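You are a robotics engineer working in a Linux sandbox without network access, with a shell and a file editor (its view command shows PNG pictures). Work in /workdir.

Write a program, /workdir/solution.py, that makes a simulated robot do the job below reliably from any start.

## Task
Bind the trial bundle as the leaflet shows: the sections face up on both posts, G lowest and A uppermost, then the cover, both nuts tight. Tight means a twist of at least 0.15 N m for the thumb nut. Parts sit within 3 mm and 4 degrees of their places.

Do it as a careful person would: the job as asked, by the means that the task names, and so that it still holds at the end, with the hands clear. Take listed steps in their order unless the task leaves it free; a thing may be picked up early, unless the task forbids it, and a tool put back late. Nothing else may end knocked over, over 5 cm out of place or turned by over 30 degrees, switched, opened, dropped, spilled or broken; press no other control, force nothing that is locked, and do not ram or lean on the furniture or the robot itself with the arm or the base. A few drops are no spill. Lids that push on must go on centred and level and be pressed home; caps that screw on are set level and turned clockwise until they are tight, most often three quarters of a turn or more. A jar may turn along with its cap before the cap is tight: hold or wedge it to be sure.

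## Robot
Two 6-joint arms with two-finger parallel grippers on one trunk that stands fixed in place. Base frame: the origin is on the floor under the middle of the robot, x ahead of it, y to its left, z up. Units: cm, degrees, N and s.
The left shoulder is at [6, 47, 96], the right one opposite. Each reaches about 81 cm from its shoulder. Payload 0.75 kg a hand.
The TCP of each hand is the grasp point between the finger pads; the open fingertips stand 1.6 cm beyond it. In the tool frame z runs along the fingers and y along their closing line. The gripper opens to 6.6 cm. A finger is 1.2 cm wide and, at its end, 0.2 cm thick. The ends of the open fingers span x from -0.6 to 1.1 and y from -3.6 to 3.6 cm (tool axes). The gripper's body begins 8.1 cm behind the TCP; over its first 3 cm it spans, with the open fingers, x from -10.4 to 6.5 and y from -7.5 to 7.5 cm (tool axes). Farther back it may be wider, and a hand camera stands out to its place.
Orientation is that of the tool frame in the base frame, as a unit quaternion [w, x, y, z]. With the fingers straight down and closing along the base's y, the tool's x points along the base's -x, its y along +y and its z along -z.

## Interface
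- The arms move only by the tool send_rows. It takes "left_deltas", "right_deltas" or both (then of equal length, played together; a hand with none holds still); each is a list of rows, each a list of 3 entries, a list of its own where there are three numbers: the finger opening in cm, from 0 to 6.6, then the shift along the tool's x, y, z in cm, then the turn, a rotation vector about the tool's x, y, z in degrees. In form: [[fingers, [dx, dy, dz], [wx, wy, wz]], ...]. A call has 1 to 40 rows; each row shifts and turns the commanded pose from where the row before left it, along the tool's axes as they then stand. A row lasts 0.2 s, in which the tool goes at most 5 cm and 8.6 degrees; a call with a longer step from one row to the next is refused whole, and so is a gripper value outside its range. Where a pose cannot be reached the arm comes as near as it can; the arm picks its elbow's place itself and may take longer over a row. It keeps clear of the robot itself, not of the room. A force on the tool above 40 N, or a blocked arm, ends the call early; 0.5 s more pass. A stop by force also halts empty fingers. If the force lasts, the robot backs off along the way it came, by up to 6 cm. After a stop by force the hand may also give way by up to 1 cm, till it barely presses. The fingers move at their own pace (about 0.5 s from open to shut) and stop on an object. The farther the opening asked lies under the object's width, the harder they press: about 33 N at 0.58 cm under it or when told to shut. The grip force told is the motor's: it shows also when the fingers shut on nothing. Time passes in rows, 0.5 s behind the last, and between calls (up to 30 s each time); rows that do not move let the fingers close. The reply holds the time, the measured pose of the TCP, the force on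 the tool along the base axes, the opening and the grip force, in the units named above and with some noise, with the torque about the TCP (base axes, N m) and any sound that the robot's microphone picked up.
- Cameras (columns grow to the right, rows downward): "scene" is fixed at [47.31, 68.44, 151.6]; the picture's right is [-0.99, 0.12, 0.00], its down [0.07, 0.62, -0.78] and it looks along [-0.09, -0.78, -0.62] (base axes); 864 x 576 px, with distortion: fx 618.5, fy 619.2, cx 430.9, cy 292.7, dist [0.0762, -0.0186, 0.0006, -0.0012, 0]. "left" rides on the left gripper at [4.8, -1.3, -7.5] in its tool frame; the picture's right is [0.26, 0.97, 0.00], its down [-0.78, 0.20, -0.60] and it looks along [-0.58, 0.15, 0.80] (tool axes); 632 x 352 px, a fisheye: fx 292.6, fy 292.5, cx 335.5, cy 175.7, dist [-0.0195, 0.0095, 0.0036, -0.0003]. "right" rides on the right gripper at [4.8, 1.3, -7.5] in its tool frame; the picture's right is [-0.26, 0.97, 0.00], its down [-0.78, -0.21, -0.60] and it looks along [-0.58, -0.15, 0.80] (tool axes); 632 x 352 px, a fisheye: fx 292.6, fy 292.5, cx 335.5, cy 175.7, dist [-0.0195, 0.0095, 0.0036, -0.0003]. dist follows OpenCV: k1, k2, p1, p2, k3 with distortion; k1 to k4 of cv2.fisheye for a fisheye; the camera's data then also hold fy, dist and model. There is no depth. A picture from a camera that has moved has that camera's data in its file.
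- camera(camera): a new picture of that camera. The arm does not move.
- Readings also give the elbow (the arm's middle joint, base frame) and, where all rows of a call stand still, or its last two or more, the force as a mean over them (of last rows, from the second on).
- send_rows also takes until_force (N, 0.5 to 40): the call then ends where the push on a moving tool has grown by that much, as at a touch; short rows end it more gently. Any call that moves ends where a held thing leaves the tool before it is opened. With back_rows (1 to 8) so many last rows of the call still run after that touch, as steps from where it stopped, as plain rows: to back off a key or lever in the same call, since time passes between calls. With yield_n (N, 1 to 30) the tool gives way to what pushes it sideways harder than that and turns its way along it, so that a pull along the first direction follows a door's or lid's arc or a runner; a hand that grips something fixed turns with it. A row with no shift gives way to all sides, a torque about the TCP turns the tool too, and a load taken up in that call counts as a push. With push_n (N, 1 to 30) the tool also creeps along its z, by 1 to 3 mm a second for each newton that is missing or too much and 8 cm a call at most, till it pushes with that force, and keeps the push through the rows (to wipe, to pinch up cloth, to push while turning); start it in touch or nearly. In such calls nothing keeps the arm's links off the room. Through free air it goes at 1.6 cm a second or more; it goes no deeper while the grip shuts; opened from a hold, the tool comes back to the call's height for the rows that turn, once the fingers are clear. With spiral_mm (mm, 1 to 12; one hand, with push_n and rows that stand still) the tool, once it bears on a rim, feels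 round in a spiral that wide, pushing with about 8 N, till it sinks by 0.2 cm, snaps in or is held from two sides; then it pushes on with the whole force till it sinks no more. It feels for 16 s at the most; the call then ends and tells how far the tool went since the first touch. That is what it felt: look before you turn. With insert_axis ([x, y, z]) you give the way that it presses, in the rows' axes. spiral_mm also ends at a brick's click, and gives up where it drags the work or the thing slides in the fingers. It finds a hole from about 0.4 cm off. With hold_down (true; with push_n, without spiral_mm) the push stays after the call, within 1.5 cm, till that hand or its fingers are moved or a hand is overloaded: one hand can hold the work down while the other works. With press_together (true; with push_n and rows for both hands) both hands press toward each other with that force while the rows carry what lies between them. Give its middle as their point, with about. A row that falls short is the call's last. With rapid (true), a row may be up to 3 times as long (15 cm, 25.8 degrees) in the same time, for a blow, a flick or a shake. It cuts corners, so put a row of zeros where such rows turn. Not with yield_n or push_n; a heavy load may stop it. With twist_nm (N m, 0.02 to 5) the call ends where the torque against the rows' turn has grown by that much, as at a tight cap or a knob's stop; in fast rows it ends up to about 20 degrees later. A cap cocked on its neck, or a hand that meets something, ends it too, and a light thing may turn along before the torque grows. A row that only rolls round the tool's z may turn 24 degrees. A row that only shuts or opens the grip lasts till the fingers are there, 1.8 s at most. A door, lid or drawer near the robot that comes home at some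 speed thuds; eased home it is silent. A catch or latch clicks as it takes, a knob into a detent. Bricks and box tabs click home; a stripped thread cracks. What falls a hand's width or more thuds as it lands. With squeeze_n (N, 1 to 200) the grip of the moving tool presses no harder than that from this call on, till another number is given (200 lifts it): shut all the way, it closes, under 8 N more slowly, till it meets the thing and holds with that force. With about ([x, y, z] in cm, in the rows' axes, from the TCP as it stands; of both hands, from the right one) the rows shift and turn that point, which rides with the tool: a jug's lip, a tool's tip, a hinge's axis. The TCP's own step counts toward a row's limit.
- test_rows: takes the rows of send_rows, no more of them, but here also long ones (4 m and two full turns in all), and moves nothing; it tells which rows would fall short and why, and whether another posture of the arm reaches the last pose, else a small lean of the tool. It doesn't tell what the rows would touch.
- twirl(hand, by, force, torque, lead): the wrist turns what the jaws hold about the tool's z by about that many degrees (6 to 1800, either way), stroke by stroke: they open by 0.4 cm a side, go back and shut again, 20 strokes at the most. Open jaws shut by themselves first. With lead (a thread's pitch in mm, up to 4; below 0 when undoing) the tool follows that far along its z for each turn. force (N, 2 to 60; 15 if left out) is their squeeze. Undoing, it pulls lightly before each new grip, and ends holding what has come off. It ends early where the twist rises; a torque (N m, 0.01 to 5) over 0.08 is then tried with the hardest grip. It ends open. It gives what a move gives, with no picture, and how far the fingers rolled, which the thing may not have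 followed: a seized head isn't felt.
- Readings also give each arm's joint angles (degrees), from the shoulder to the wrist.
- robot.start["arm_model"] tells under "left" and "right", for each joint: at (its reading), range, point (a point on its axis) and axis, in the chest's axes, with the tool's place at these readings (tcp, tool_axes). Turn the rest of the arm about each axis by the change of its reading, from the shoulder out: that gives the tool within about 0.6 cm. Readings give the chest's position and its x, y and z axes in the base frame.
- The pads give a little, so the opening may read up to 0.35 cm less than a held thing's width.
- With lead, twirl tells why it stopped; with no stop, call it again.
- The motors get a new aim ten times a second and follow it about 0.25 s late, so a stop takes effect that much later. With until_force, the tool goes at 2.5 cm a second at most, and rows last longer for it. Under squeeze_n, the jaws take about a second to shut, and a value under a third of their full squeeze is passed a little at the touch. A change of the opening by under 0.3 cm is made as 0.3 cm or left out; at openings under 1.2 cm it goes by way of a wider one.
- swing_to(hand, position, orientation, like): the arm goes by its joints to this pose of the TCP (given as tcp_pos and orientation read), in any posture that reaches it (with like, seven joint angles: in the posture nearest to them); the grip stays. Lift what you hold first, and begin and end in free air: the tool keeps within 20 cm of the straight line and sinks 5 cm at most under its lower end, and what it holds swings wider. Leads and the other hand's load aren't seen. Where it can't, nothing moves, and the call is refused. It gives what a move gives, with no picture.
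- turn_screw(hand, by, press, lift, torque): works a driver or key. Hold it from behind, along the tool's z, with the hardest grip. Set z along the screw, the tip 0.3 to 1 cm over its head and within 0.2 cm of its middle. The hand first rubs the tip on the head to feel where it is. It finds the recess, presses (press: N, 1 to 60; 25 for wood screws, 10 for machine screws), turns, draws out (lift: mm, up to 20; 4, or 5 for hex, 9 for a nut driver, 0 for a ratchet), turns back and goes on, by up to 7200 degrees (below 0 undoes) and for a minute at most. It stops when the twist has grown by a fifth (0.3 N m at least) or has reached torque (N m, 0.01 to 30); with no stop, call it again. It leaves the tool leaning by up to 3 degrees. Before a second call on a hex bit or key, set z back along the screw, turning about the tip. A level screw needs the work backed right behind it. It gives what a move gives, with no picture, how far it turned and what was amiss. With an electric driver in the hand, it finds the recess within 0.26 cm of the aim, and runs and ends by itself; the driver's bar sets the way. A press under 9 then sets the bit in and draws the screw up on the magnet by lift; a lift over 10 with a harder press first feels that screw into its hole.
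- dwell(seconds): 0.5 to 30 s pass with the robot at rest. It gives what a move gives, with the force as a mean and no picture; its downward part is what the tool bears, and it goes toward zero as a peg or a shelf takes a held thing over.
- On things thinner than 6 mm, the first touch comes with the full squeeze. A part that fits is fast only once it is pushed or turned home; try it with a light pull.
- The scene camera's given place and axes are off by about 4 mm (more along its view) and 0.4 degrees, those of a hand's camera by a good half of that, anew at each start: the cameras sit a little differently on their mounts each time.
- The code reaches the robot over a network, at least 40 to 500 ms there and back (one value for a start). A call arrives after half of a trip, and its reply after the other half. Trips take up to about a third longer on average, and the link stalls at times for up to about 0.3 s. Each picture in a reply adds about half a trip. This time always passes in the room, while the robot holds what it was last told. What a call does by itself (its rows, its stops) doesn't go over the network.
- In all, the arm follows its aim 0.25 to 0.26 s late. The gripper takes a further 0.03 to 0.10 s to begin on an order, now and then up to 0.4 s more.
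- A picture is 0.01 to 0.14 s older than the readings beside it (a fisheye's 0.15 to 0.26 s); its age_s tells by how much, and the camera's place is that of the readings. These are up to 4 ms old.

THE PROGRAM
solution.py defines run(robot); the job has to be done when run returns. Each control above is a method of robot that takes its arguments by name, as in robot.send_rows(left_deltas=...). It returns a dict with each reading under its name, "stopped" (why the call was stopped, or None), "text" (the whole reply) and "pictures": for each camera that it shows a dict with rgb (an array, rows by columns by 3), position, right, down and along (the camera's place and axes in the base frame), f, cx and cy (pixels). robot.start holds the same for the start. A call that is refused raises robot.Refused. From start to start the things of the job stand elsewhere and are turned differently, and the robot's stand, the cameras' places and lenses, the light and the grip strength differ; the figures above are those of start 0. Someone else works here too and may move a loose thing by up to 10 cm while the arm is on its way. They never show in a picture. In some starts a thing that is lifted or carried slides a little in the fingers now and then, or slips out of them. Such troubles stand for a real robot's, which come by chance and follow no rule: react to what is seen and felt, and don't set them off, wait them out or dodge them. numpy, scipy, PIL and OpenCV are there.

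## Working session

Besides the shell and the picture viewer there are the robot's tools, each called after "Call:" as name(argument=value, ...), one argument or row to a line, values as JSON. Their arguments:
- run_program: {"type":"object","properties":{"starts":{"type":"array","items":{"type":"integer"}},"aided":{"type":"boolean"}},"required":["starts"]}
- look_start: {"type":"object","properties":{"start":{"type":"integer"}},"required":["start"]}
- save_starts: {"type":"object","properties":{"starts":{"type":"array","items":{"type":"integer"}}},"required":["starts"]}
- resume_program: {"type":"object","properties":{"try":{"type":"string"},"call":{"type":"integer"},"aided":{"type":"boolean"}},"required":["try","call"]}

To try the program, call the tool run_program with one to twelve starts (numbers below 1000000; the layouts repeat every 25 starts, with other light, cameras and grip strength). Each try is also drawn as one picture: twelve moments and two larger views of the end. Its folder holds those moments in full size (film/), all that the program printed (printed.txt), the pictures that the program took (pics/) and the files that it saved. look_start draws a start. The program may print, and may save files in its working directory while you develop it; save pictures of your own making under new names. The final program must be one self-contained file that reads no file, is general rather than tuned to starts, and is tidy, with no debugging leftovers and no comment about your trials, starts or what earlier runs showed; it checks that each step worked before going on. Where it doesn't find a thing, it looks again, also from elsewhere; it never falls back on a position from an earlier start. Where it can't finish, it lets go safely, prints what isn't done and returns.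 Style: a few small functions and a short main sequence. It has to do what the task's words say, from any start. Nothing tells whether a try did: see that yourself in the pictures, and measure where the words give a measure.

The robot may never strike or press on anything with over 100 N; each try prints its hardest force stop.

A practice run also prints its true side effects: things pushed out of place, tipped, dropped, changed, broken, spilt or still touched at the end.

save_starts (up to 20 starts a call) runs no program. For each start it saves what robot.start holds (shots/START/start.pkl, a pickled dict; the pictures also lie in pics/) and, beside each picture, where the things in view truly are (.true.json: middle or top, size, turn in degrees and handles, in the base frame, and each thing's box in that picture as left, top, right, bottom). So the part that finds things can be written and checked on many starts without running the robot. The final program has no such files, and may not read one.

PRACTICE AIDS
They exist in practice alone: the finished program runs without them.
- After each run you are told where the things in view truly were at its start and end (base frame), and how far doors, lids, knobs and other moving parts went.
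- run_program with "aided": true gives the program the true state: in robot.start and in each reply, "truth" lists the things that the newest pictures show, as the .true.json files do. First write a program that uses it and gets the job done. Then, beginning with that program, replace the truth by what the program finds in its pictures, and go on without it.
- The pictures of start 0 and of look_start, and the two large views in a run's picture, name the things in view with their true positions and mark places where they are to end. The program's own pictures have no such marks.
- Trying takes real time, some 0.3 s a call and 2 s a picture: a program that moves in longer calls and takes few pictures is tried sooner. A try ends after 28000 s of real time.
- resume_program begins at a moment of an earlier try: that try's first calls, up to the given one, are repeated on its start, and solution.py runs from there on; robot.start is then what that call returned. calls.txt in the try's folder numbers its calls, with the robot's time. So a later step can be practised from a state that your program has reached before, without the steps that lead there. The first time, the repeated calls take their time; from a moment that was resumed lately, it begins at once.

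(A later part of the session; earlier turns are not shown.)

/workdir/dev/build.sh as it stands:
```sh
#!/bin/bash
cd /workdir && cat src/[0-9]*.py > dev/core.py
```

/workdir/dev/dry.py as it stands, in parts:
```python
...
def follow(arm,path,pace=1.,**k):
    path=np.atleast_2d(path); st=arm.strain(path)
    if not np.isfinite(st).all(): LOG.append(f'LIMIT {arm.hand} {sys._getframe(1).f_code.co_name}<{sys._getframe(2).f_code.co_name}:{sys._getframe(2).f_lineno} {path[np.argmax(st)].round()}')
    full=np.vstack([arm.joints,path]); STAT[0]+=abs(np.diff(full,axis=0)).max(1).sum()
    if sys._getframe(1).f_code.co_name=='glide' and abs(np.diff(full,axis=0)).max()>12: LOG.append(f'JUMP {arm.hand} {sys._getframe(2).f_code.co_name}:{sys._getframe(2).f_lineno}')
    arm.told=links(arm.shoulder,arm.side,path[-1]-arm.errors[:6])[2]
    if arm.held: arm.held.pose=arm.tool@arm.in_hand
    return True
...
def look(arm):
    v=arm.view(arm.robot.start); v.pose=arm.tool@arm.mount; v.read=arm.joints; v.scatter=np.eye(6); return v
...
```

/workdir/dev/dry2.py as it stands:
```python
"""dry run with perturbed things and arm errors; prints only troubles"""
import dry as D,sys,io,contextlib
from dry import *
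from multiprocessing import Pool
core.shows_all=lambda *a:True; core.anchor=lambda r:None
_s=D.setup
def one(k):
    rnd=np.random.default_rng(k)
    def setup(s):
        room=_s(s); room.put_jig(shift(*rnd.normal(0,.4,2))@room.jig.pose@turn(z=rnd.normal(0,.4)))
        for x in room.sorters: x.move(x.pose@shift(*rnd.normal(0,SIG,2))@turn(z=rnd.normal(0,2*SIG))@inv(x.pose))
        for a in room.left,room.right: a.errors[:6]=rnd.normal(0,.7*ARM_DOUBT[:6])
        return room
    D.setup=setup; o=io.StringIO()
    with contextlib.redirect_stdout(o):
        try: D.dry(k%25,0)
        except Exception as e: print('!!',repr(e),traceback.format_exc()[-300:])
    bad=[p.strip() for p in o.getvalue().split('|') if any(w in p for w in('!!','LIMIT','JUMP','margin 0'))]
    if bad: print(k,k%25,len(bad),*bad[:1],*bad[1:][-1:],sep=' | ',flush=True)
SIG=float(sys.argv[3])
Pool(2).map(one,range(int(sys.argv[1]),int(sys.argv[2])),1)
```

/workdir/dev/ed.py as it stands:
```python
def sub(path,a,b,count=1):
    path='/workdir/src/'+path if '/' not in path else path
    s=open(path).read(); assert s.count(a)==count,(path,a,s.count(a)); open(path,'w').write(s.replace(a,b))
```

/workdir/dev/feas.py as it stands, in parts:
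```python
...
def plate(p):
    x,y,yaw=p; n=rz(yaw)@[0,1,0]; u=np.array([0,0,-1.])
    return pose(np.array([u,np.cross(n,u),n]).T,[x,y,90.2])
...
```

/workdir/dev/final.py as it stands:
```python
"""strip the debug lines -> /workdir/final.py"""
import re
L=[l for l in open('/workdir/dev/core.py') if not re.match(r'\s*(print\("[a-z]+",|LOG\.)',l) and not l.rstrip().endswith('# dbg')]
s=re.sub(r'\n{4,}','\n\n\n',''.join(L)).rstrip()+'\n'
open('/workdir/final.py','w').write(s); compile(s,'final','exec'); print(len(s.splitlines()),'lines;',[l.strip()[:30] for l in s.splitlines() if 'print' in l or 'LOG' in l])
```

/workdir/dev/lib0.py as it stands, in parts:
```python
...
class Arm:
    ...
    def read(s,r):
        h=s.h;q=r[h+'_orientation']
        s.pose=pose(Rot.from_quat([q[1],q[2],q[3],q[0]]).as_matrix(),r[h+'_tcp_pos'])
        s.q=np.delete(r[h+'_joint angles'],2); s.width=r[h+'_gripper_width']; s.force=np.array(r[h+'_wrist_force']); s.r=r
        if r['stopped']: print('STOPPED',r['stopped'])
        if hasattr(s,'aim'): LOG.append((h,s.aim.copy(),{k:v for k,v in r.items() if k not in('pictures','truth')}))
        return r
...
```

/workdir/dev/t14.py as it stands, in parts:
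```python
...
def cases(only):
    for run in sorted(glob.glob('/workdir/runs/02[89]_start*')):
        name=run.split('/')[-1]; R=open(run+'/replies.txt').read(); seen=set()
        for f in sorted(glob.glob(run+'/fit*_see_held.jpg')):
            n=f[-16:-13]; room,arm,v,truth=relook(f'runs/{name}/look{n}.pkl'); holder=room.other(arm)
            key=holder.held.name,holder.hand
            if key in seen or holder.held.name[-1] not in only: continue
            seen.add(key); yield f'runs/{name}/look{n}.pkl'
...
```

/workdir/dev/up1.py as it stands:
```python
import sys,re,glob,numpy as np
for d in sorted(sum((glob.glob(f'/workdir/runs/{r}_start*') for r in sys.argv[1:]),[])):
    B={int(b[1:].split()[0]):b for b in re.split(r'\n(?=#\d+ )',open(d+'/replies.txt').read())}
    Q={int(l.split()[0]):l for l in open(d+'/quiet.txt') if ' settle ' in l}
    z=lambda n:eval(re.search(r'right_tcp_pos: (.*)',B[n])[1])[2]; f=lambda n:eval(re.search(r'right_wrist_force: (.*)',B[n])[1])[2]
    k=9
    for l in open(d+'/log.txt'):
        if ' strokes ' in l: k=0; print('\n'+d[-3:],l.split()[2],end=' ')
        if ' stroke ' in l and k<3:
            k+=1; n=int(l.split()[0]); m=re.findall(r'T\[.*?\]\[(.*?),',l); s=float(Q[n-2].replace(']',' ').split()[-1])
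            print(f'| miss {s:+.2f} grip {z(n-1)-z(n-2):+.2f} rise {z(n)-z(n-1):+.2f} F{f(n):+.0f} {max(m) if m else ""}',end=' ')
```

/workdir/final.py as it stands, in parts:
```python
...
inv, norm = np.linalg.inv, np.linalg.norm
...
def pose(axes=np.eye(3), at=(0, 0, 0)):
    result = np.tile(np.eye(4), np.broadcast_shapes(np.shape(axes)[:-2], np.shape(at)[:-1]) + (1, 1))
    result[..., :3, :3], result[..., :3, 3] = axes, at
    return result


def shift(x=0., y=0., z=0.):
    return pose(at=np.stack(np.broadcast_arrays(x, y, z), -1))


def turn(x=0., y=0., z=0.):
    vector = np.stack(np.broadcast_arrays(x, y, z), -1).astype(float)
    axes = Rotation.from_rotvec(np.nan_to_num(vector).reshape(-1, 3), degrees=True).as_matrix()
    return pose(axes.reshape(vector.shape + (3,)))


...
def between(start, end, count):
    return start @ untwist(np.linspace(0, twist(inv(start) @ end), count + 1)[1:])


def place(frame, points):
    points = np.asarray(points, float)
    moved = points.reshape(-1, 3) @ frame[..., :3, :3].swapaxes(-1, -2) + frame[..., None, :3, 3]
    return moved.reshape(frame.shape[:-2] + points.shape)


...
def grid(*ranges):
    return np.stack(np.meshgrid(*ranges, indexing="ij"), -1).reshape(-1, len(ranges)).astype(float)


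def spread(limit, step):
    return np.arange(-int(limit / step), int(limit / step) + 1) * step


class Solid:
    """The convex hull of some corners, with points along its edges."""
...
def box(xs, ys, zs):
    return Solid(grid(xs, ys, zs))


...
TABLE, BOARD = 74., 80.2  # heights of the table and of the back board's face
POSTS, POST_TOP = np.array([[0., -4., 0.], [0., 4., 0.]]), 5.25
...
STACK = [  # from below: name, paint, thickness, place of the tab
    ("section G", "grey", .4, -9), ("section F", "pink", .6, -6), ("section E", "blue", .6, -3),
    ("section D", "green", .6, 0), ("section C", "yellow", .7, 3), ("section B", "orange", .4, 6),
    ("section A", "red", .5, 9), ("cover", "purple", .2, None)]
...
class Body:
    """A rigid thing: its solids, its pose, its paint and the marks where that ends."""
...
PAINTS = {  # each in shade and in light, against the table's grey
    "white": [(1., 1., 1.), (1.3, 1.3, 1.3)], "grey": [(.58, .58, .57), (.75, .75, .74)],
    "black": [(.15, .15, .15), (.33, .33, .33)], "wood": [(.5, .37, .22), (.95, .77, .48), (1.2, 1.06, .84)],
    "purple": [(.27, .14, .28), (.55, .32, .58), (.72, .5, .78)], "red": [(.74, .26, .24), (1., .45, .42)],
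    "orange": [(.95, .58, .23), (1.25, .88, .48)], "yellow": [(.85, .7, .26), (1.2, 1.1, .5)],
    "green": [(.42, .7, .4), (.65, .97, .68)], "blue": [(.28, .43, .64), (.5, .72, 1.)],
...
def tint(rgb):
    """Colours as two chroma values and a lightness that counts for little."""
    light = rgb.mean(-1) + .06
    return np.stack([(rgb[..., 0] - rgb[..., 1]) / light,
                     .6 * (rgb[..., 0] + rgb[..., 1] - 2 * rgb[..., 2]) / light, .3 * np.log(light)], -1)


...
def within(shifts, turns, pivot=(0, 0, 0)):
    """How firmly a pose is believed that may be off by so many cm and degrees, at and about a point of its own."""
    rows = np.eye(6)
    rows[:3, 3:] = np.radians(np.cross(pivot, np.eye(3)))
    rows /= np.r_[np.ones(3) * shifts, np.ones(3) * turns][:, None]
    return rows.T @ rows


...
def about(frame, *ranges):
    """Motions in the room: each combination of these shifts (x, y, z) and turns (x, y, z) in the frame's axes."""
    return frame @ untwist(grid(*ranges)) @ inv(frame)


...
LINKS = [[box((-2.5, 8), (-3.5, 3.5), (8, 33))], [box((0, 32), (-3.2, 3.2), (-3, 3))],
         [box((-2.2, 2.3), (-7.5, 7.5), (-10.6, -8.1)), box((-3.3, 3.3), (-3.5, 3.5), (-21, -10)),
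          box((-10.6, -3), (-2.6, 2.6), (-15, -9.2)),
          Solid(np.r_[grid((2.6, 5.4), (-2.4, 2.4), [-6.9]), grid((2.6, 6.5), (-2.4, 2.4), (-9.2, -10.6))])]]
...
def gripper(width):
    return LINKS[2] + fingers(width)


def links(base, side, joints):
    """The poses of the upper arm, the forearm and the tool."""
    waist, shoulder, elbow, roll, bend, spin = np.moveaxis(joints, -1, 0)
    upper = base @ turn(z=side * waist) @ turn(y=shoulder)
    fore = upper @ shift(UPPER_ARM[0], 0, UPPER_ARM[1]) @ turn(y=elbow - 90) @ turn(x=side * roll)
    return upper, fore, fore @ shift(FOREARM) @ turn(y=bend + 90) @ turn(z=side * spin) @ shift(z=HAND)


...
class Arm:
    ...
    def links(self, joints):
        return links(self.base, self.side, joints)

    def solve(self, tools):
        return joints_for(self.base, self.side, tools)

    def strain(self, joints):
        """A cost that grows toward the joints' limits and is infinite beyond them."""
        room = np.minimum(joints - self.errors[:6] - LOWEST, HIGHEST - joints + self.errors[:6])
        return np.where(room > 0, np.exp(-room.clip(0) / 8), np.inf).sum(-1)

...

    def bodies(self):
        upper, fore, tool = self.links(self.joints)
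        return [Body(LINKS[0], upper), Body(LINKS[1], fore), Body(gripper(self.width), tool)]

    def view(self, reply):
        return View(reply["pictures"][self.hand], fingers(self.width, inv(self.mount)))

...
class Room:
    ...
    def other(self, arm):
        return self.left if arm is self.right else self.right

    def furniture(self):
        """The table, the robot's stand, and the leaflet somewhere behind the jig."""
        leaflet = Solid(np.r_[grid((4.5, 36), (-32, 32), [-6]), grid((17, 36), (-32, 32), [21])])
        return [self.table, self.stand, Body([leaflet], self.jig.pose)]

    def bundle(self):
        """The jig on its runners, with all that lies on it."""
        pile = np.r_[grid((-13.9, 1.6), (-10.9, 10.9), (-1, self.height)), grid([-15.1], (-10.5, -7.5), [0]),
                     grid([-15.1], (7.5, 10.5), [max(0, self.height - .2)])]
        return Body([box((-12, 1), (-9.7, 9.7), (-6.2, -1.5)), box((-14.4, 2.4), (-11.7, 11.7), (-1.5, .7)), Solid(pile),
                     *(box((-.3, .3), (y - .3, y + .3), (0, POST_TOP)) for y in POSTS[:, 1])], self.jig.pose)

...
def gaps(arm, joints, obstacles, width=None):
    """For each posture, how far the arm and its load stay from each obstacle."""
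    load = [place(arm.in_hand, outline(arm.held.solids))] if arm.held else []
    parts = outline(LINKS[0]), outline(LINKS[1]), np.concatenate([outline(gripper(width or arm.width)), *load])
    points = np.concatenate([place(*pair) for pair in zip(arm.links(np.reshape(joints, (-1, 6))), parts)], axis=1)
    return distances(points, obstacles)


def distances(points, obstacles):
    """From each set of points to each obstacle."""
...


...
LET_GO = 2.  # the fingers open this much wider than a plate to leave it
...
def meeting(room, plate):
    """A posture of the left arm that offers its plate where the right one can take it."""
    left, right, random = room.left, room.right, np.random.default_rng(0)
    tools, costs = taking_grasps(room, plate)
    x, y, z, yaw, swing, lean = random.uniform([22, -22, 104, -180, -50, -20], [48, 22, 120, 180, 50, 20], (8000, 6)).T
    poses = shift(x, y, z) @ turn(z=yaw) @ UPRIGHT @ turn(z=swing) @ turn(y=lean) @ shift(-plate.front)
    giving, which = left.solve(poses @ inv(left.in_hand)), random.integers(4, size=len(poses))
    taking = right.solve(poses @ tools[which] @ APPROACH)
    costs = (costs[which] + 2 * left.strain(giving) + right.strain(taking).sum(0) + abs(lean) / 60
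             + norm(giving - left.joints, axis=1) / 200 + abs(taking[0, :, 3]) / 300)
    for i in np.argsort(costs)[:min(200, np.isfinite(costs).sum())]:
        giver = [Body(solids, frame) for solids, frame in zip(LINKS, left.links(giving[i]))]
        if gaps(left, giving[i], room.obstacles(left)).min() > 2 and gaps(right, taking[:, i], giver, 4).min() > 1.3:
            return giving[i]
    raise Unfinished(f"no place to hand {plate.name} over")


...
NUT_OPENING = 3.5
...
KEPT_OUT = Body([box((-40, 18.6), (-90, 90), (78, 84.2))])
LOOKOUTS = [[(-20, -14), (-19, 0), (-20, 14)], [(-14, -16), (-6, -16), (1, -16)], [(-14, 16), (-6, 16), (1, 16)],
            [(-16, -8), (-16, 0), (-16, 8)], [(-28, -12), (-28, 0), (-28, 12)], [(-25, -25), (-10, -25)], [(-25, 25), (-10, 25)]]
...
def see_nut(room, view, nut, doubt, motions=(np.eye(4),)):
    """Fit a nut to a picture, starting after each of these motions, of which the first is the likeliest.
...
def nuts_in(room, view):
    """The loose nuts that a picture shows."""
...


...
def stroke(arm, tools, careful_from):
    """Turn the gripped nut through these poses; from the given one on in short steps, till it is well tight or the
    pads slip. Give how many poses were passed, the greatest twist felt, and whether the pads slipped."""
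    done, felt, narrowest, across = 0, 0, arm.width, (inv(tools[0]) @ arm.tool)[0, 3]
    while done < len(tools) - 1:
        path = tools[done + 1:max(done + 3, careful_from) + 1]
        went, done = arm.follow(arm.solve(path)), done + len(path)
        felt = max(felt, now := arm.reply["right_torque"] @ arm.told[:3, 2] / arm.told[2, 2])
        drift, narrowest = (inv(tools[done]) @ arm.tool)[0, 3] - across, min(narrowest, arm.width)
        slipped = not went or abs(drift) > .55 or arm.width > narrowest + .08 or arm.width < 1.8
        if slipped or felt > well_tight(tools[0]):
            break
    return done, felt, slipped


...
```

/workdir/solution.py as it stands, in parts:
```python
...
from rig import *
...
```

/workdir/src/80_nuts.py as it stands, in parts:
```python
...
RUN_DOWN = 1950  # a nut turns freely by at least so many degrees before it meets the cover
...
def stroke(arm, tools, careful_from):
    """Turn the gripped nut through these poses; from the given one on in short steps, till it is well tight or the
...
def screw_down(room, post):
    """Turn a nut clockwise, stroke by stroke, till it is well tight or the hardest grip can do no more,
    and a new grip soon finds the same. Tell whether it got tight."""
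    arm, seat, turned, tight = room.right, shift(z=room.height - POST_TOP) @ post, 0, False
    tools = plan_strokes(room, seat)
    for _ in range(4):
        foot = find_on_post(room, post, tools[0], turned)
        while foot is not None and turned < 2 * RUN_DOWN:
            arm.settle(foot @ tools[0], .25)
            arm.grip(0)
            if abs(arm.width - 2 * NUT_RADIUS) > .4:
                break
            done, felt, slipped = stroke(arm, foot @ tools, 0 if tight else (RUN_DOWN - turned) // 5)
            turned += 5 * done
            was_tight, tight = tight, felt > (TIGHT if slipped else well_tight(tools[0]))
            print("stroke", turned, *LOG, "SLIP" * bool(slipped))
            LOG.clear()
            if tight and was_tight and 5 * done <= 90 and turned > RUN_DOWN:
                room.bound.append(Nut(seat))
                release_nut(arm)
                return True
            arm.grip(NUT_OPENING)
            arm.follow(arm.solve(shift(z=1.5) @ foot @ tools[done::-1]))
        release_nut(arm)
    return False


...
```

```bash
cd /workdir; python3 - <<'E'
s=open('dev/up1.py').read()
s=s.replace("s=float(Q[n-2]","g=max(q for q in Q if q<n); s=float(Q[g]").replace("z(n-1)-z(n-2)","z(g+1)-z(g)").replace("z(n)-z(n-1)","z(n)-z(g+1)")
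open('dev/up1.py','w').write(s)
E
python3 dev/up1.py 050 052 | grep '^... 0 '
```

```text
526 0 | miss -0.28 grip -0.02 rise -0.02 F-3 84.7 | miss -0.08 grip -0.05 rise -0.04 F-4 84.7 | miss -0.15 grip -0.17 rise -0.01 F-6 84.6 
526 0 | miss -0.31 grip -0.02 rise +0.22 F-3 85.0 | miss -0.27 grip +0.04 rise -0.07 F-4 84.7 | miss -0.02 grip -0.09 rise +0.04 F-2 84.7 
529 0 | miss -0.14 grip -0.01 rise +0.03 F-5 84.8 | miss +0.02 grip -0.02 rise -0.06 F-0 84.7 | miss -0.37 grip +0.01 rise +0.02 F-1 84.6 
529 0 | miss -0.15 grip -0.01 rise +0.01 F+3 84.7 | miss +0.05 grip -0.14 rise -0.06 F-0 84.7 | miss -0.18 grip +0.00 rise +0.05 F-3 84.6 
535 0 | miss -0.12 grip -0.06 rise +0.08 F-5 84.8 | miss -0.12 grip -0.02 rise -0.01 F-2 84.7 | miss -0.06 grip -0.06 rise +0.00 F-7 84.6 
535 0 | miss -0.13 grip -0.03 rise -0.02 F-4 84.7 | miss -0.26 grip +0.03 rise -0.04 F+9 84.7 | miss -0.20 grip -0.05 rise +0.01 F+0 84.6 
537 0 | miss -0.12 grip -0.01 rise +0.06 F-0 84.8 | miss -0.05 grip -0.02 rise +0.05 F+1 84.7 | miss -0.20 grip +0.04 rise -0.01 F+8 84.6 
537 0 | miss -0.19 grip -0.02 rise -0.02 F+1 84.7 | miss -0.26 grip +0.03 rise +0.04 F+2 84.7 | miss -0.25 grip +0.04 rise +0.03 F-0 84.6 
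545 0 | miss -0.11 grip +0.05 rise +0.02 F+1 84.7 | miss -0.08 grip -0.01 rise +0.03 F+8 84.7 | miss -0.10 grip +0.03 rise +0.02 F+2 84.6 
545 0 | miss -0.20 grip -0.01 rise +0.00 F+2 84.7 | miss -0.18 grip +0.01 rise -0.03 F-0 84.7 | miss -0.04 grip -0.02 rise -0.07 F+0 84.6 
553 0 | miss -0.36 grip +0.06 rise +0.10 F-2 85.0 | miss -0.04 grip -0.06 rise -0.01 F-0 84.7 | miss -0.17 grip -0.02 rise +0.18 F-0 84.8 
555 0 | miss -0.16 grip -0.01 rise +0.02 F-4 84.7 | miss -0.06 grip -0.06 rise -0.03 F-6 84.7 | miss -0.03 grip -0.02 rise -0.06 F+0 84.6 
555 0 | miss -0.24 grip +0.04 rise +0.33 F+3 85.1 | miss -0.18 grip +0.12 rise -0.11 F-0 84.8 | miss -0.22 grip +0.03 rise +0.05 F-4 84.7 
556 0 | miss -0.26 grip +0.00 rise +0.23 F-0 85.0 | miss -0.26 grip +0.01 rise +0.05 F-3 84.7 | miss -0.23 grip -0.02 rise +0.02 F+0 84.7 
556 0 | miss -0.22 grip +0.00 rise +0.07 F-6 84.8 | miss -0.22 grip -0.02 rise -0.03 F+2 84.7 | miss +0.01 grip -0.09 rise -0.07 F-0 84.6 
557 0 | miss -0.26 grip -0.09 rise +0.20 F-7 84.9 | miss -0.02 grip -0.06 rise +0.01 F-6 84.7 | miss +0.02 grip -0.04 rise -0.01 F-2 84.6 
557 0 | miss -0.31 grip -0.04 rise +0.15 F-5 84.9 | miss -0.05 grip -0.02 rise -0.12 F-0 84.7 | miss +0.01 grip -0.14 rise -0.05 F+0 84.6 
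562 0 | miss -0.13 grip -0.05 rise +0.15 F-0 84.9 | miss -0.35 grip +0.03 rise +0.04 F-4 84.7 | miss -0.22 grip -0.08 rise +0.11 F-1 84.7 
562 0 | miss -0.21 grip -0.03 rise +0.02 F-4 84.8 | miss -0.20 grip -0.10 rise +0.21 F-6 84.9 | miss +0.19 grip -0.05 rise -0.04 F+0 84.6 
564 0 | miss -0.27 grip -0.02 rise -0.03 F-0 84.7 | miss -0.61 grip +0.04 rise +0.02 F-1 84.7 | miss -0.25 grip +0.04 rise +0.20 F-4 84.8 
564 0 | miss -0.30 grip +0.04 rise +0.01 F-4 84.8 | miss +0.04 grip -0.04 rise -0.05 F+1 84.7 | miss -0.12 grip -0.02 rise -0.04 F-5 84.7 
565 0 | miss -0.22 grip +0.01 rise -0.01 F-5 84.7 | miss -0.06 grip -0.09 rise +0.01 F-7 84.7 | miss -0.06 grip -0.04 rise +0.03 F-2 84.7 
565 0 | miss -0.27 grip +0.02 rise +0.03 F+3 84.7 | miss -0.25 grip +0.03 rise +0.01 F+7 84.7 | miss -0.24 grip +0.04 rise +0.04 F+2 84.6 
567 0 | miss -0.31 grip -0.03 rise -0.03 F+0 84.7 | miss -0.09 grip -0.04 rise -0.01 F-2 84.7 | miss +0.11 grip -0.01 rise -0.07 F+1 84.6 
567 0 | miss -0.31 grip +0.01 rise -0.01 F-1 84.7 | miss -0.10 grip -0.01 rise -0.03 F-1 84.7 | miss -0.07 grip -0.04 rise -0.04 F-1 84.6 
568 0 | miss -0.39 grip +0.00 rise +0.09 F-8 84.8 | miss -0.39 grip +0.02 rise -0.04 F+2 84.7 | miss -0.14 grip -0.10 rise +0.08 F+0 84.8 
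572 0 | miss -0.15 grip -0.02 rise +0.00 F-5 84.8 | miss -0.02 grip -0.07 rise -0.01 F-6 84.7 | miss -0.03 grip -0.03 rise -0.04 F-1 84.6 
572 0 | miss -0.31 grip -0.02 rise +0.40 F+0 85.2 | miss -0.07 grip -0.03 rise -0.01 F-7 84.8 | miss -0.37 grip +0.00 rise -0.02 F+6 84.7 
```

```bash
cd /workdir; python3 - <<'E'
import sys; sys.path.insert(0,'dev')
from ed import sub
F='src/80_nuts.py'
sub(F,'''            done, felt, slipped = stroke(arm, foot @ tools, 0''','''            pressed = shift(z=-.3 * (turned < RUN_DOWN / 3)) @ foot  # till the thread has taken
            done, felt, slipped = stroke(arm, pressed @ tools, 0''')
E
dev/build.sh && python3 dev/final.py; awk 'length>125{print FILENAME":"FNR": "length}' final.py; python3 -m pyflakes final.py 2>&1 | head -3; python3 - <<'E'
import ast,re,collections
s=open('/workdir/final.py').read(); t=ast.parse(s)
names=collections.Counter(re.findall(r'[A-Za-z_]\w*',s))
for n in ast.walk(t):
    if isinstance(n,(ast.FunctionDef,ast.ClassDef)) and names[n.name]<2: print('unused def',n.name)
    if isinstance(n,ast.FunctionDef):
        st={x.id for x in ast.walk(n) if isinstance(x,ast.Name) and isinstance(x.ctx,ast.Store)}|{a.arg for a in n.args.args}
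        ld={x.id for x in ast.walk(n) if isinstance(x,ast.Name) and isinstance(x.ctx,ast.Load)}
        if st-ld-{'_'}: print(n.name,st-ld-{'_'})
        if n.end_lineno-n.lineno>26: print('long',n.name,n.end_lineno-n.lineno)
for k,v in names.items():
    if k.isupper() and v<2: print('const',k)
A=collections.defaultdict(set)
for n in ast.walk(t):
    if isinstance(n,ast.Attribute): A[n.attr].add(type(n.ctx).__name__)
print([k for k,v in A.items() if v=={'Store'}])
E
```

```text
1666 lines; ['print("The bundle is bound.")', 'print(f"Stopped, as {reason}. ']
final.py:706: 132
final.py:887: 126
final.py:964: 126
final.py:1184: 135
final.py:1281: 129
final.py:1304: 133
final.py:1320: 132
final.py:1347: 127
final.py:1431: 127
final.py:1510: 141
python3.13: No module named pyflakes
long route 35
long take_out 30
long hand_over 27
long thread 29
stroke {'now'}
marks_for {'self'}
const G
const F
const E
const D
const C
const B
const INTER_LINEAR
const BORDER_REPLICATE
const N
[]
```

```bash
cd /workdir; awk 'length>120{print FNR": "$0}' final.py
```

```text
473:     roll, bend, spin = np.degrees([np.arctan2(rest[..., 1, 0], -rest[..., 2, 0]), np.arccos(rest[..., 0, 0].clip(-1, 1)),
598:         fine = np.vstack([path[:1]] + [np.linspace(a, b, 2 + int(abs(b - a).max() / 2))[1:] for a, b in zip(path, path[1:])])
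701:         return Body([box((-12, 1), (-9.7, 9.7), (-6.2, -1.5)), box((-14.4, 2.4), (-11.7, 11.7), (-1.5, .7)), Solid(pile),
706:         return [*self.furniture(), *other.bodies(), *filter(None, [other.held]), self.bundle(), *sorters, *self.bound, *self.unseen]
710:         bodies = [self.jig, *self.stack[-1:], *self.sorters, *(plate for sorter in self.sorters for plate in sorter.plates)]
727:     return np.stack([np.min([(np.float32(solid.planes @ inv(body.pose)) @ flat).max(0).reshape(points.shape[:-1]).min(-1)
793:     for part in np.array_split(np.flatnonzero((arm.strain(joints) < 1.1) & (along @ way > np.cos(np.radians(cone)))), 12):
887:         motions = about(sorter.pose, spread(reach, 2 * step), spread(reach, step), [0], [0], [0], spread(3 * reach, 5 * step))
901:         return min(STACK, key=lambda entry: norm(tint(np.array(PAINTS[entry[1]])) - tint(np.array(shade)), axis=1).min())[1]
964:     middle, pitch = shift(z=plate.thickness / 2), np.interp(height, (-1.2, -.4), (min(9.4, 4 + 2.6 / plate.thickness), least))
977:     ramp = turn(z=np.degrees(np.arctan(slope))) @ turn(y=40) @ shift(.3 - .8 * abs(slope), 0, (plate.thickness + LET_GO) / 2)
1014:     """Which arm takes the plate out, by which grasp and to where. The right one lays it, after a handover if need be."""
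1175:     """Bring the plate over the posts and the left camera to a new place where it sees both; give its picture of the jig."""
1179:     hand = [Body(solids, frame) for solids, frame in zip(LINKS, right.links(right.solve(ghost.pose @ inv(right.in_hand))))]
1184:         tried.append(viewpoint(room, left, [ghost, room.posts, room.stack[-1]], 16, tried, [ghost, *hand], 4, hand + waiting, cone=53))
1281:             [(-16, -8), (-16, 0), (-16, 8)], [(-28, -12), (-28, 0), (-28, 12)], [(-25, -25), (-10, -25)], [(-25, 25), (-10, 25)]]
1304:     clear = np.c_[gaps(arm, joints, others, NUT_OPENING), distances(upper, [room.table, room.bundle()]), distances(read, [KEPT_OUT])]
1320:     inside, around = (np.mean([sample(brass, view.project(points + radius * way)) for way in ways], axis=0) for radius in (.6, 1.7))
1347:             nuts.append(see_nut(room, view, shift(*grid(steps, steps).T) @ foot @ stance, within(.6 - .45 * up, .5 + 25 * up)))
1381:     cases = random.uniform([0, -50, -10], [360, 50, 10], (2500, 3)) * np.c_[np.ones((2500, 2)), random.random(2500) ** 3]
1431:         near = [sorter for sorter in room.sorters if distances(nut.pose[None, :3, 3], [sorter]) < 8 and not sorter.aside.any()]
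1448:         nut = min(nuts_in(room, arm.look(), aimed.pose[:3, 2]), key=lambda seen: norm(seen.foot - aimed.foot), default=None)
1510:         free = {moved: within(.5, 1, place(inv(view.pose), post[:3, 3])), cover: within((.1, .1, .03), .3), posts: within((.1, .1, .01), .2)}
1639:             arm.follow(arm.solve(between(arm.tool, shift(z=TABLE - arm.tool[2, 3]) @ arm.tool, 12)), .15, until_force=12)
```

```bash
cd /workdir; python3 - <<'E'
import sys; sys.path.insert(0,'dev')
from ed import sub
A,R,S,P,N,M=(f'src/{n}.py' for n in('40_arm','50_room','60_survey','70_plates','80_nuts','90_main'))
sub(A,'''    roll, bend, spin = np.degrees([np.arctan2(rest[..., 1, 0], -rest[..., 2, 0]), np.arccos(rest[..., 0, 0].clip(-1, 1)),
''','''    roll, bend, spin = np.degrees([np.arctan2(rest[..., 1, 0], -rest[..., 2, 0]),
                                   np.arccos(rest[..., 0, 0].clip(-1, 1)),
''')
sub(A,'''        fine = np.vstack([path[:1]] + [np.linspace(a, b, 2 + int(abs(b - a).max() / 2))[1:] for a, b in zip(path, path[1:])])
''','''        legs = [np.linspace(a, b, 2 + int(abs(b - a).max() / 2))[1:] for a, b in zip(path, path[1:])]
        fine = np.vstack([path[:1], *legs])
''')
sub(A,'''    def bodies(self):
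        upper, fore, tool = self.links(self.joints)
        return [Body(LINKS[0], upper), Body(LINKS[1], fore), Body(gripper(self.width), tool)]
''','''    def limbs(self, joints):
        return [Body(solids, frame) for solids, frame in zip(LINKS, self.links(joints))]

    def bodies(self):
        return [*self.limbs(self.joints)[:2], Body(gripper(self.width), self.tool)]
''')
sub(P,'''        giver = [Body(solids, frame) for solids, frame in zip(LINKS, left.links(giving[i]))]
''','''        giver = left.limbs(giving[i])
''')
sub(P,'''    hand = [Body(solids, frame) for solids, frame in zip(LINKS, right.links(right.solve(ghost.pose @ inv(right.in_hand))))]
''','''    hand, shown = right.limbs(right.solve(ghost.pose @ inv(right.in_hand))), [ghost, room.posts, room.stack[-1]]
''')
sub(P,'''[ghost, room.posts, room.stack[-1]], 16, tried''','''shown, 16, tried''')
sub(P,'''    """Bring the plate over the posts and the left camera to a new place where it sees both; give its picture of the jig."""''',
'''    """Bring the plate over the posts and the left camera to a new place where it sees both.
    Give that camera's picture of the jig."""''')
sub(P,'''    """Which arm takes the plate out, by which grasp and to where. The right one lays it, after a handover if need be."""''',
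'''    """Which arm takes the plate out, by which grasp and to where. The left one hands it over to be laid."""''')
sub(P,'''    middle, pitch = shift(z=plate.thickness / 2), np.interp(height, (-1.2, -.4), (min(9.4, 4 + 2.6 / plate.thickness), least))
''','''    pitch = np.interp(height, (-1.2, -.4), (min(9.4, 4 + 2.6 / plate.thickness), least))
    middle = shift(z=plate.thickness / 2)
''')
sub(P,'''    ramp = turn(z=np.degrees(np.arctan(slope))) @ turn(y=40) @ shift(.3 - .8 * abs(slope), 0, (plate.thickness + LET_GO) / 2)
''','''    under = shift(.3 - .8 * abs(slope), 0, (plate.thickness + LET_GO) / 2)
    ramp = turn(z=np.degrees(np.arctan(slope))) @ turn(y=40) @ under
''')
sub(R,'''        return Body([box((-12, 1), (-9.7, 9.7), (-6.2, -1.5)), box((-14.4, 2.4), (-11.7, 11.7), (-1.5, .7)), Solid(pile),
                     *(box((-.3, .3), (y - .3, y + .3), (0, POST_TOP)) for y in POSTS[:, 1])], self.jig.pose)
''','''        jig = [box((-12, 1), (-9.7, 9.7), (-6.2, -1.5)), box((-14.4, 2.4), (-11.7, 11.7), (-1.5, .7))]
        posts = [box((-.3, .3), (y - .3, y + .3), (0, POST_TOP)) for y in POSTS[:, 1]]
        return Body([*jig, Solid(pile), *posts], self.jig.pose)
''')
sub(R,'''        return [*self.furniture(), *other.bodies(), *filter(None, [other.held]), self.bundle(), *sorters, *self.bound, *self.unseen]
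''','''        return [*self.furniture(), *other.bodies(), *filter(None, [other.held]), self.bundle(), *sorters,
                *self.bound, *self.unseen]
''')
sub(R,'''        bodies = [self.jig, *self.stack[-1:], *self.sorters, *(plate for sorter in self.sorters for plate in sorter.plates)]
''','''        standing = [plate for sorter in self.sorters for plate in sorter.plates]
        bodies = [self.jig, self.stack[-1], *self.sorters, *standing]
''')
sub(R,'''    return np.stack([np.min([(np.float32(solid.planes @ inv(body.pose)) @ flat).max(0).reshape(points.shape[:-1]).min(-1)
                             for solid in body.solids], axis=0) for body in obstacles], -1)
''','''
    def to(solid, frame):
        return (np.float32(solid.planes @ inv(frame)) @ flat).max(0).reshape(points.shape[:-1]).min(-1)

    return np.stack([np.min([to(solid, body.pose) for solid in body.solids], axis=0) for body in obstacles], -1)
''')
sub(R,'''    for part in np.array_split(np.flatnonzero((arm.strain(joints) < 1.1) & (along @ way > np.cos(np.radians(cone)))), 12):
''','''    easy = (arm.strain(joints) < 1.1) & (along @ way > np.cos(np.radians(cone)))
    for part in np.array_split(np.flatnonzero(easy), 12):
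''')
sub(S,'''        motions = about(sorter.pose, spread(reach, 2 * step), spread(reach, step), [0], [0], [0], spread(3 * reach, 5 * step))
''','''        yaws = spread(3 * reach, 5 * step)
        motions = about(sorter.pose, spread(reach, 2 * step), spread(reach, step), [0], [0], [0], yaws)
''')
sub(S,'''        return min(STACK, key=lambda entry: norm(tint(np.array(PAINTS[entry[1]])) - tint(np.array(shade)), axis=1).min())[1]
''','''        names = [entry[1] for entry in STACK]
        return min(names, key=lambda name: norm(tint(np.array(PAINTS[name])) - tint(np.array(shade)), axis=1).min())
''')
sub(N,'''            [(-16, -8), (-16, 0), (-16, 8)], [(-28, -12), (-28, 0), (-28, 12)], [(-25, -25), (-10, -25)], [(-25, 25), (-10, 25)]]
''','''            [(-16, -8), (-16, 0), (-16, 8)], [(-28, -12), (-28, 0), (-28, 12)],
            [(-25, -25), (-10, -25)], [(-25, 25), (-10, 25)]]
''')
sub(N,'''LOOKOUTS = [''','''# The parts of the table round the jig that are searched for nuts, one after another.
LOOKOUTS = [''')
sub(N,'''    clear = np.c_[gaps(arm, joints, others, NUT_OPENING), distances(upper, [room.table, room.bundle()]), distances(read, [KEPT_OUT])]
''','''    clear = np.c_[gaps(arm, joints, others, NUT_OPENING), distances(upper, [room.table, room.bundle()]),
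                  distances(read, [KEPT_OUT])]
''')
sub(N,'''for way in ways], axis=0) for radius in (.6, 1.7))''','''for way in ways], axis=0)
                      for radius in (.6, 1.7))''')
sub(N,'''            nuts.append(see_nut(room, view, shift(*grid(steps, steps).T) @ foot @ stance, within(.6 - .45 * up, .5 + 25 * up)))
''','''            starts = shift(*grid(steps, steps).T) @ foot @ stance
            nuts.append(see_nut(room, view, starts, within(.6 - .45 * up, .5 + 25 * up)))
''')
sub(N,''' * np.c_[np.ones((2500, 2)), random.random(2500) ** 3]
''','''
    cases[:, 2] *= random.random(2500) ** 3
''')
sub(N,'''        near = [sorter for sorter in room.sorters if distances(nut.pose[None, :3, 3], [sorter]) < 8 and not sorter.aside.any()]
''','''        near = [sorter for sorter in room.sorters
                if distances(nut.pose[None, :3, 3], [sorter]) < 8 and not sorter.aside.any()]
''')
sub(N,'''        nut = min(nuts_in(room, arm.look(), aimed.pose[:3, 2]), key=lambda seen: norm(seen.foot - aimed.foot), default=None)
''','''        seen = nuts_in(room, arm.look(), aimed.pose[:3, 2])
        nut = min(seen, key=lambda each: norm(each.foot - aimed.foot), default=None)
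''')
sub(N,'''        free = {moved: within(.5, 1, place(inv(view.pose), post[:3, 3])), cover: within((.1, .1, .03), .3), posts: within((.1, .1, .01), .2)}
''','''        free = {moved: within(.5, 1, place(inv(view.pose), post[:3, 3])),
                cover: within((.1, .1, .03), .3), posts: within((.1, .1, .01), .2)}
''')
sub(N,'''        felt = max(felt, now := arm.reply["right_torque"] @ arm.told[:3, 2] / arm.told[2, 2])
''','''        felt = max(felt, arm.reply["right_torque"] @ arm.told[:3, 2] / arm.told[2, 2])
        now = arm.reply["right_torque"] @ arm.told[:3, 2] / arm.told[2, 2]  # dbg
''')
sub(M,'''            arm.follow(arm.solve(between(arm.tool, shift(z=TABLE - arm.tool[2, 3]) @ arm.tool, 12)), .15, until_force=12)
''','''            down = between(arm.tool, shift(z=TABLE - arm.tool[2, 3]) @ arm.tool, 12)
            arm.follow(arm.solve(down), .15, until_force=12)
''')
E
dev/build.sh && python3 dev/final.py; awk 'length>120{print FNR": "$0}' final.py; cp final.py solution.py; rm -rf keep/src_053; cp -r src keep/src_053; cp final.py keep/final_053.py; cd dev; timeout 500 python3 dry.py "[3]" | cut -c1-300
```

```text
1692 lines; ['print("The bundle is bound.")', 'print(f"Stopped, as {reason}. ']Traceback (most recent call last):
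  File "/workdir/dev/dry.py", line 51, in <module>
    for s in eval(sys.argv[1]): dry(s,0)
                                ~~~^^^^^
  File "/workdir/dev/dry.py", line 46, in dry
    core.survey(room)
    ~~~~~~~~~~~^^^^^^
  File "/workdir/dev/core.py", line 966, in survey
    anchor(room)
    ~~~~~~^^^^^^
  File "/workdir/dev/core.py", line 873, in anchor
    arm.sightings = [(read, back @ inv(motion), weight) for read, back, weight in arm.sightings]
                                                            ^^^^^^^^^^^^^^^^^^
TypeError: cannot unpack non-iterable int object
```

```bash
cd /workdir/dev; timeout 550 python3 dry2.py 0 6 1 | cut -c1-220 | tail -8; cd ..; cmp final.py solution.py
```

```text
(no output)
```

```bash
cd /workdir/dev; tail -22 dry2.py | cut -c1-220
```

```text
"""dry run with perturbed things and arm errors; prints only troubles"""
import dry as D,sys,io,contextlib
from dry import *
from multiprocessing import Pool
core.shows_all=lambda *a:True; core.anchor=lambda r:None
_s=D.setup
def one(k):
    rnd=np.random.default_rng(k)
    def setup(s):
        room=_s(s); room.put_jig(shift(*rnd.normal(0,.4,2))@room.jig.pose@turn(z=rnd.normal(0,.4)))
        for x in room.sorters: x.move(x.pose@shift(*rnd.normal(0,SIG,2))@turn(z=rnd.normal(0,2*SIG))@inv(x.pose))
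        for a in room.left,room.right: a.errors[:6]=rnd.normal(0,.7*ARM_DOUBT[:6])
        return room
    D.setup=setup; o=io.StringIO()
    with contextlib.redirect_stdout(o):
        try: D.dry(k%25,0)
        except Exception as e: print('!!',repr(e),traceback.format_exc()[-300:])
    bad=[p.strip() for p in o.getvalue().split('|') if any(w in p for w in('!!','LIMIT','JUMP','margin 0'))]
    if bad: print(k,k%25,len(bad),*bad[:1],*bad[1:][-1:],sep=' | ',flush=True)
SIG=float(sys.argv[3])
Pool(2).map(one,range(int(sys.argv[1]),int(sys.argv[2])),1)
```

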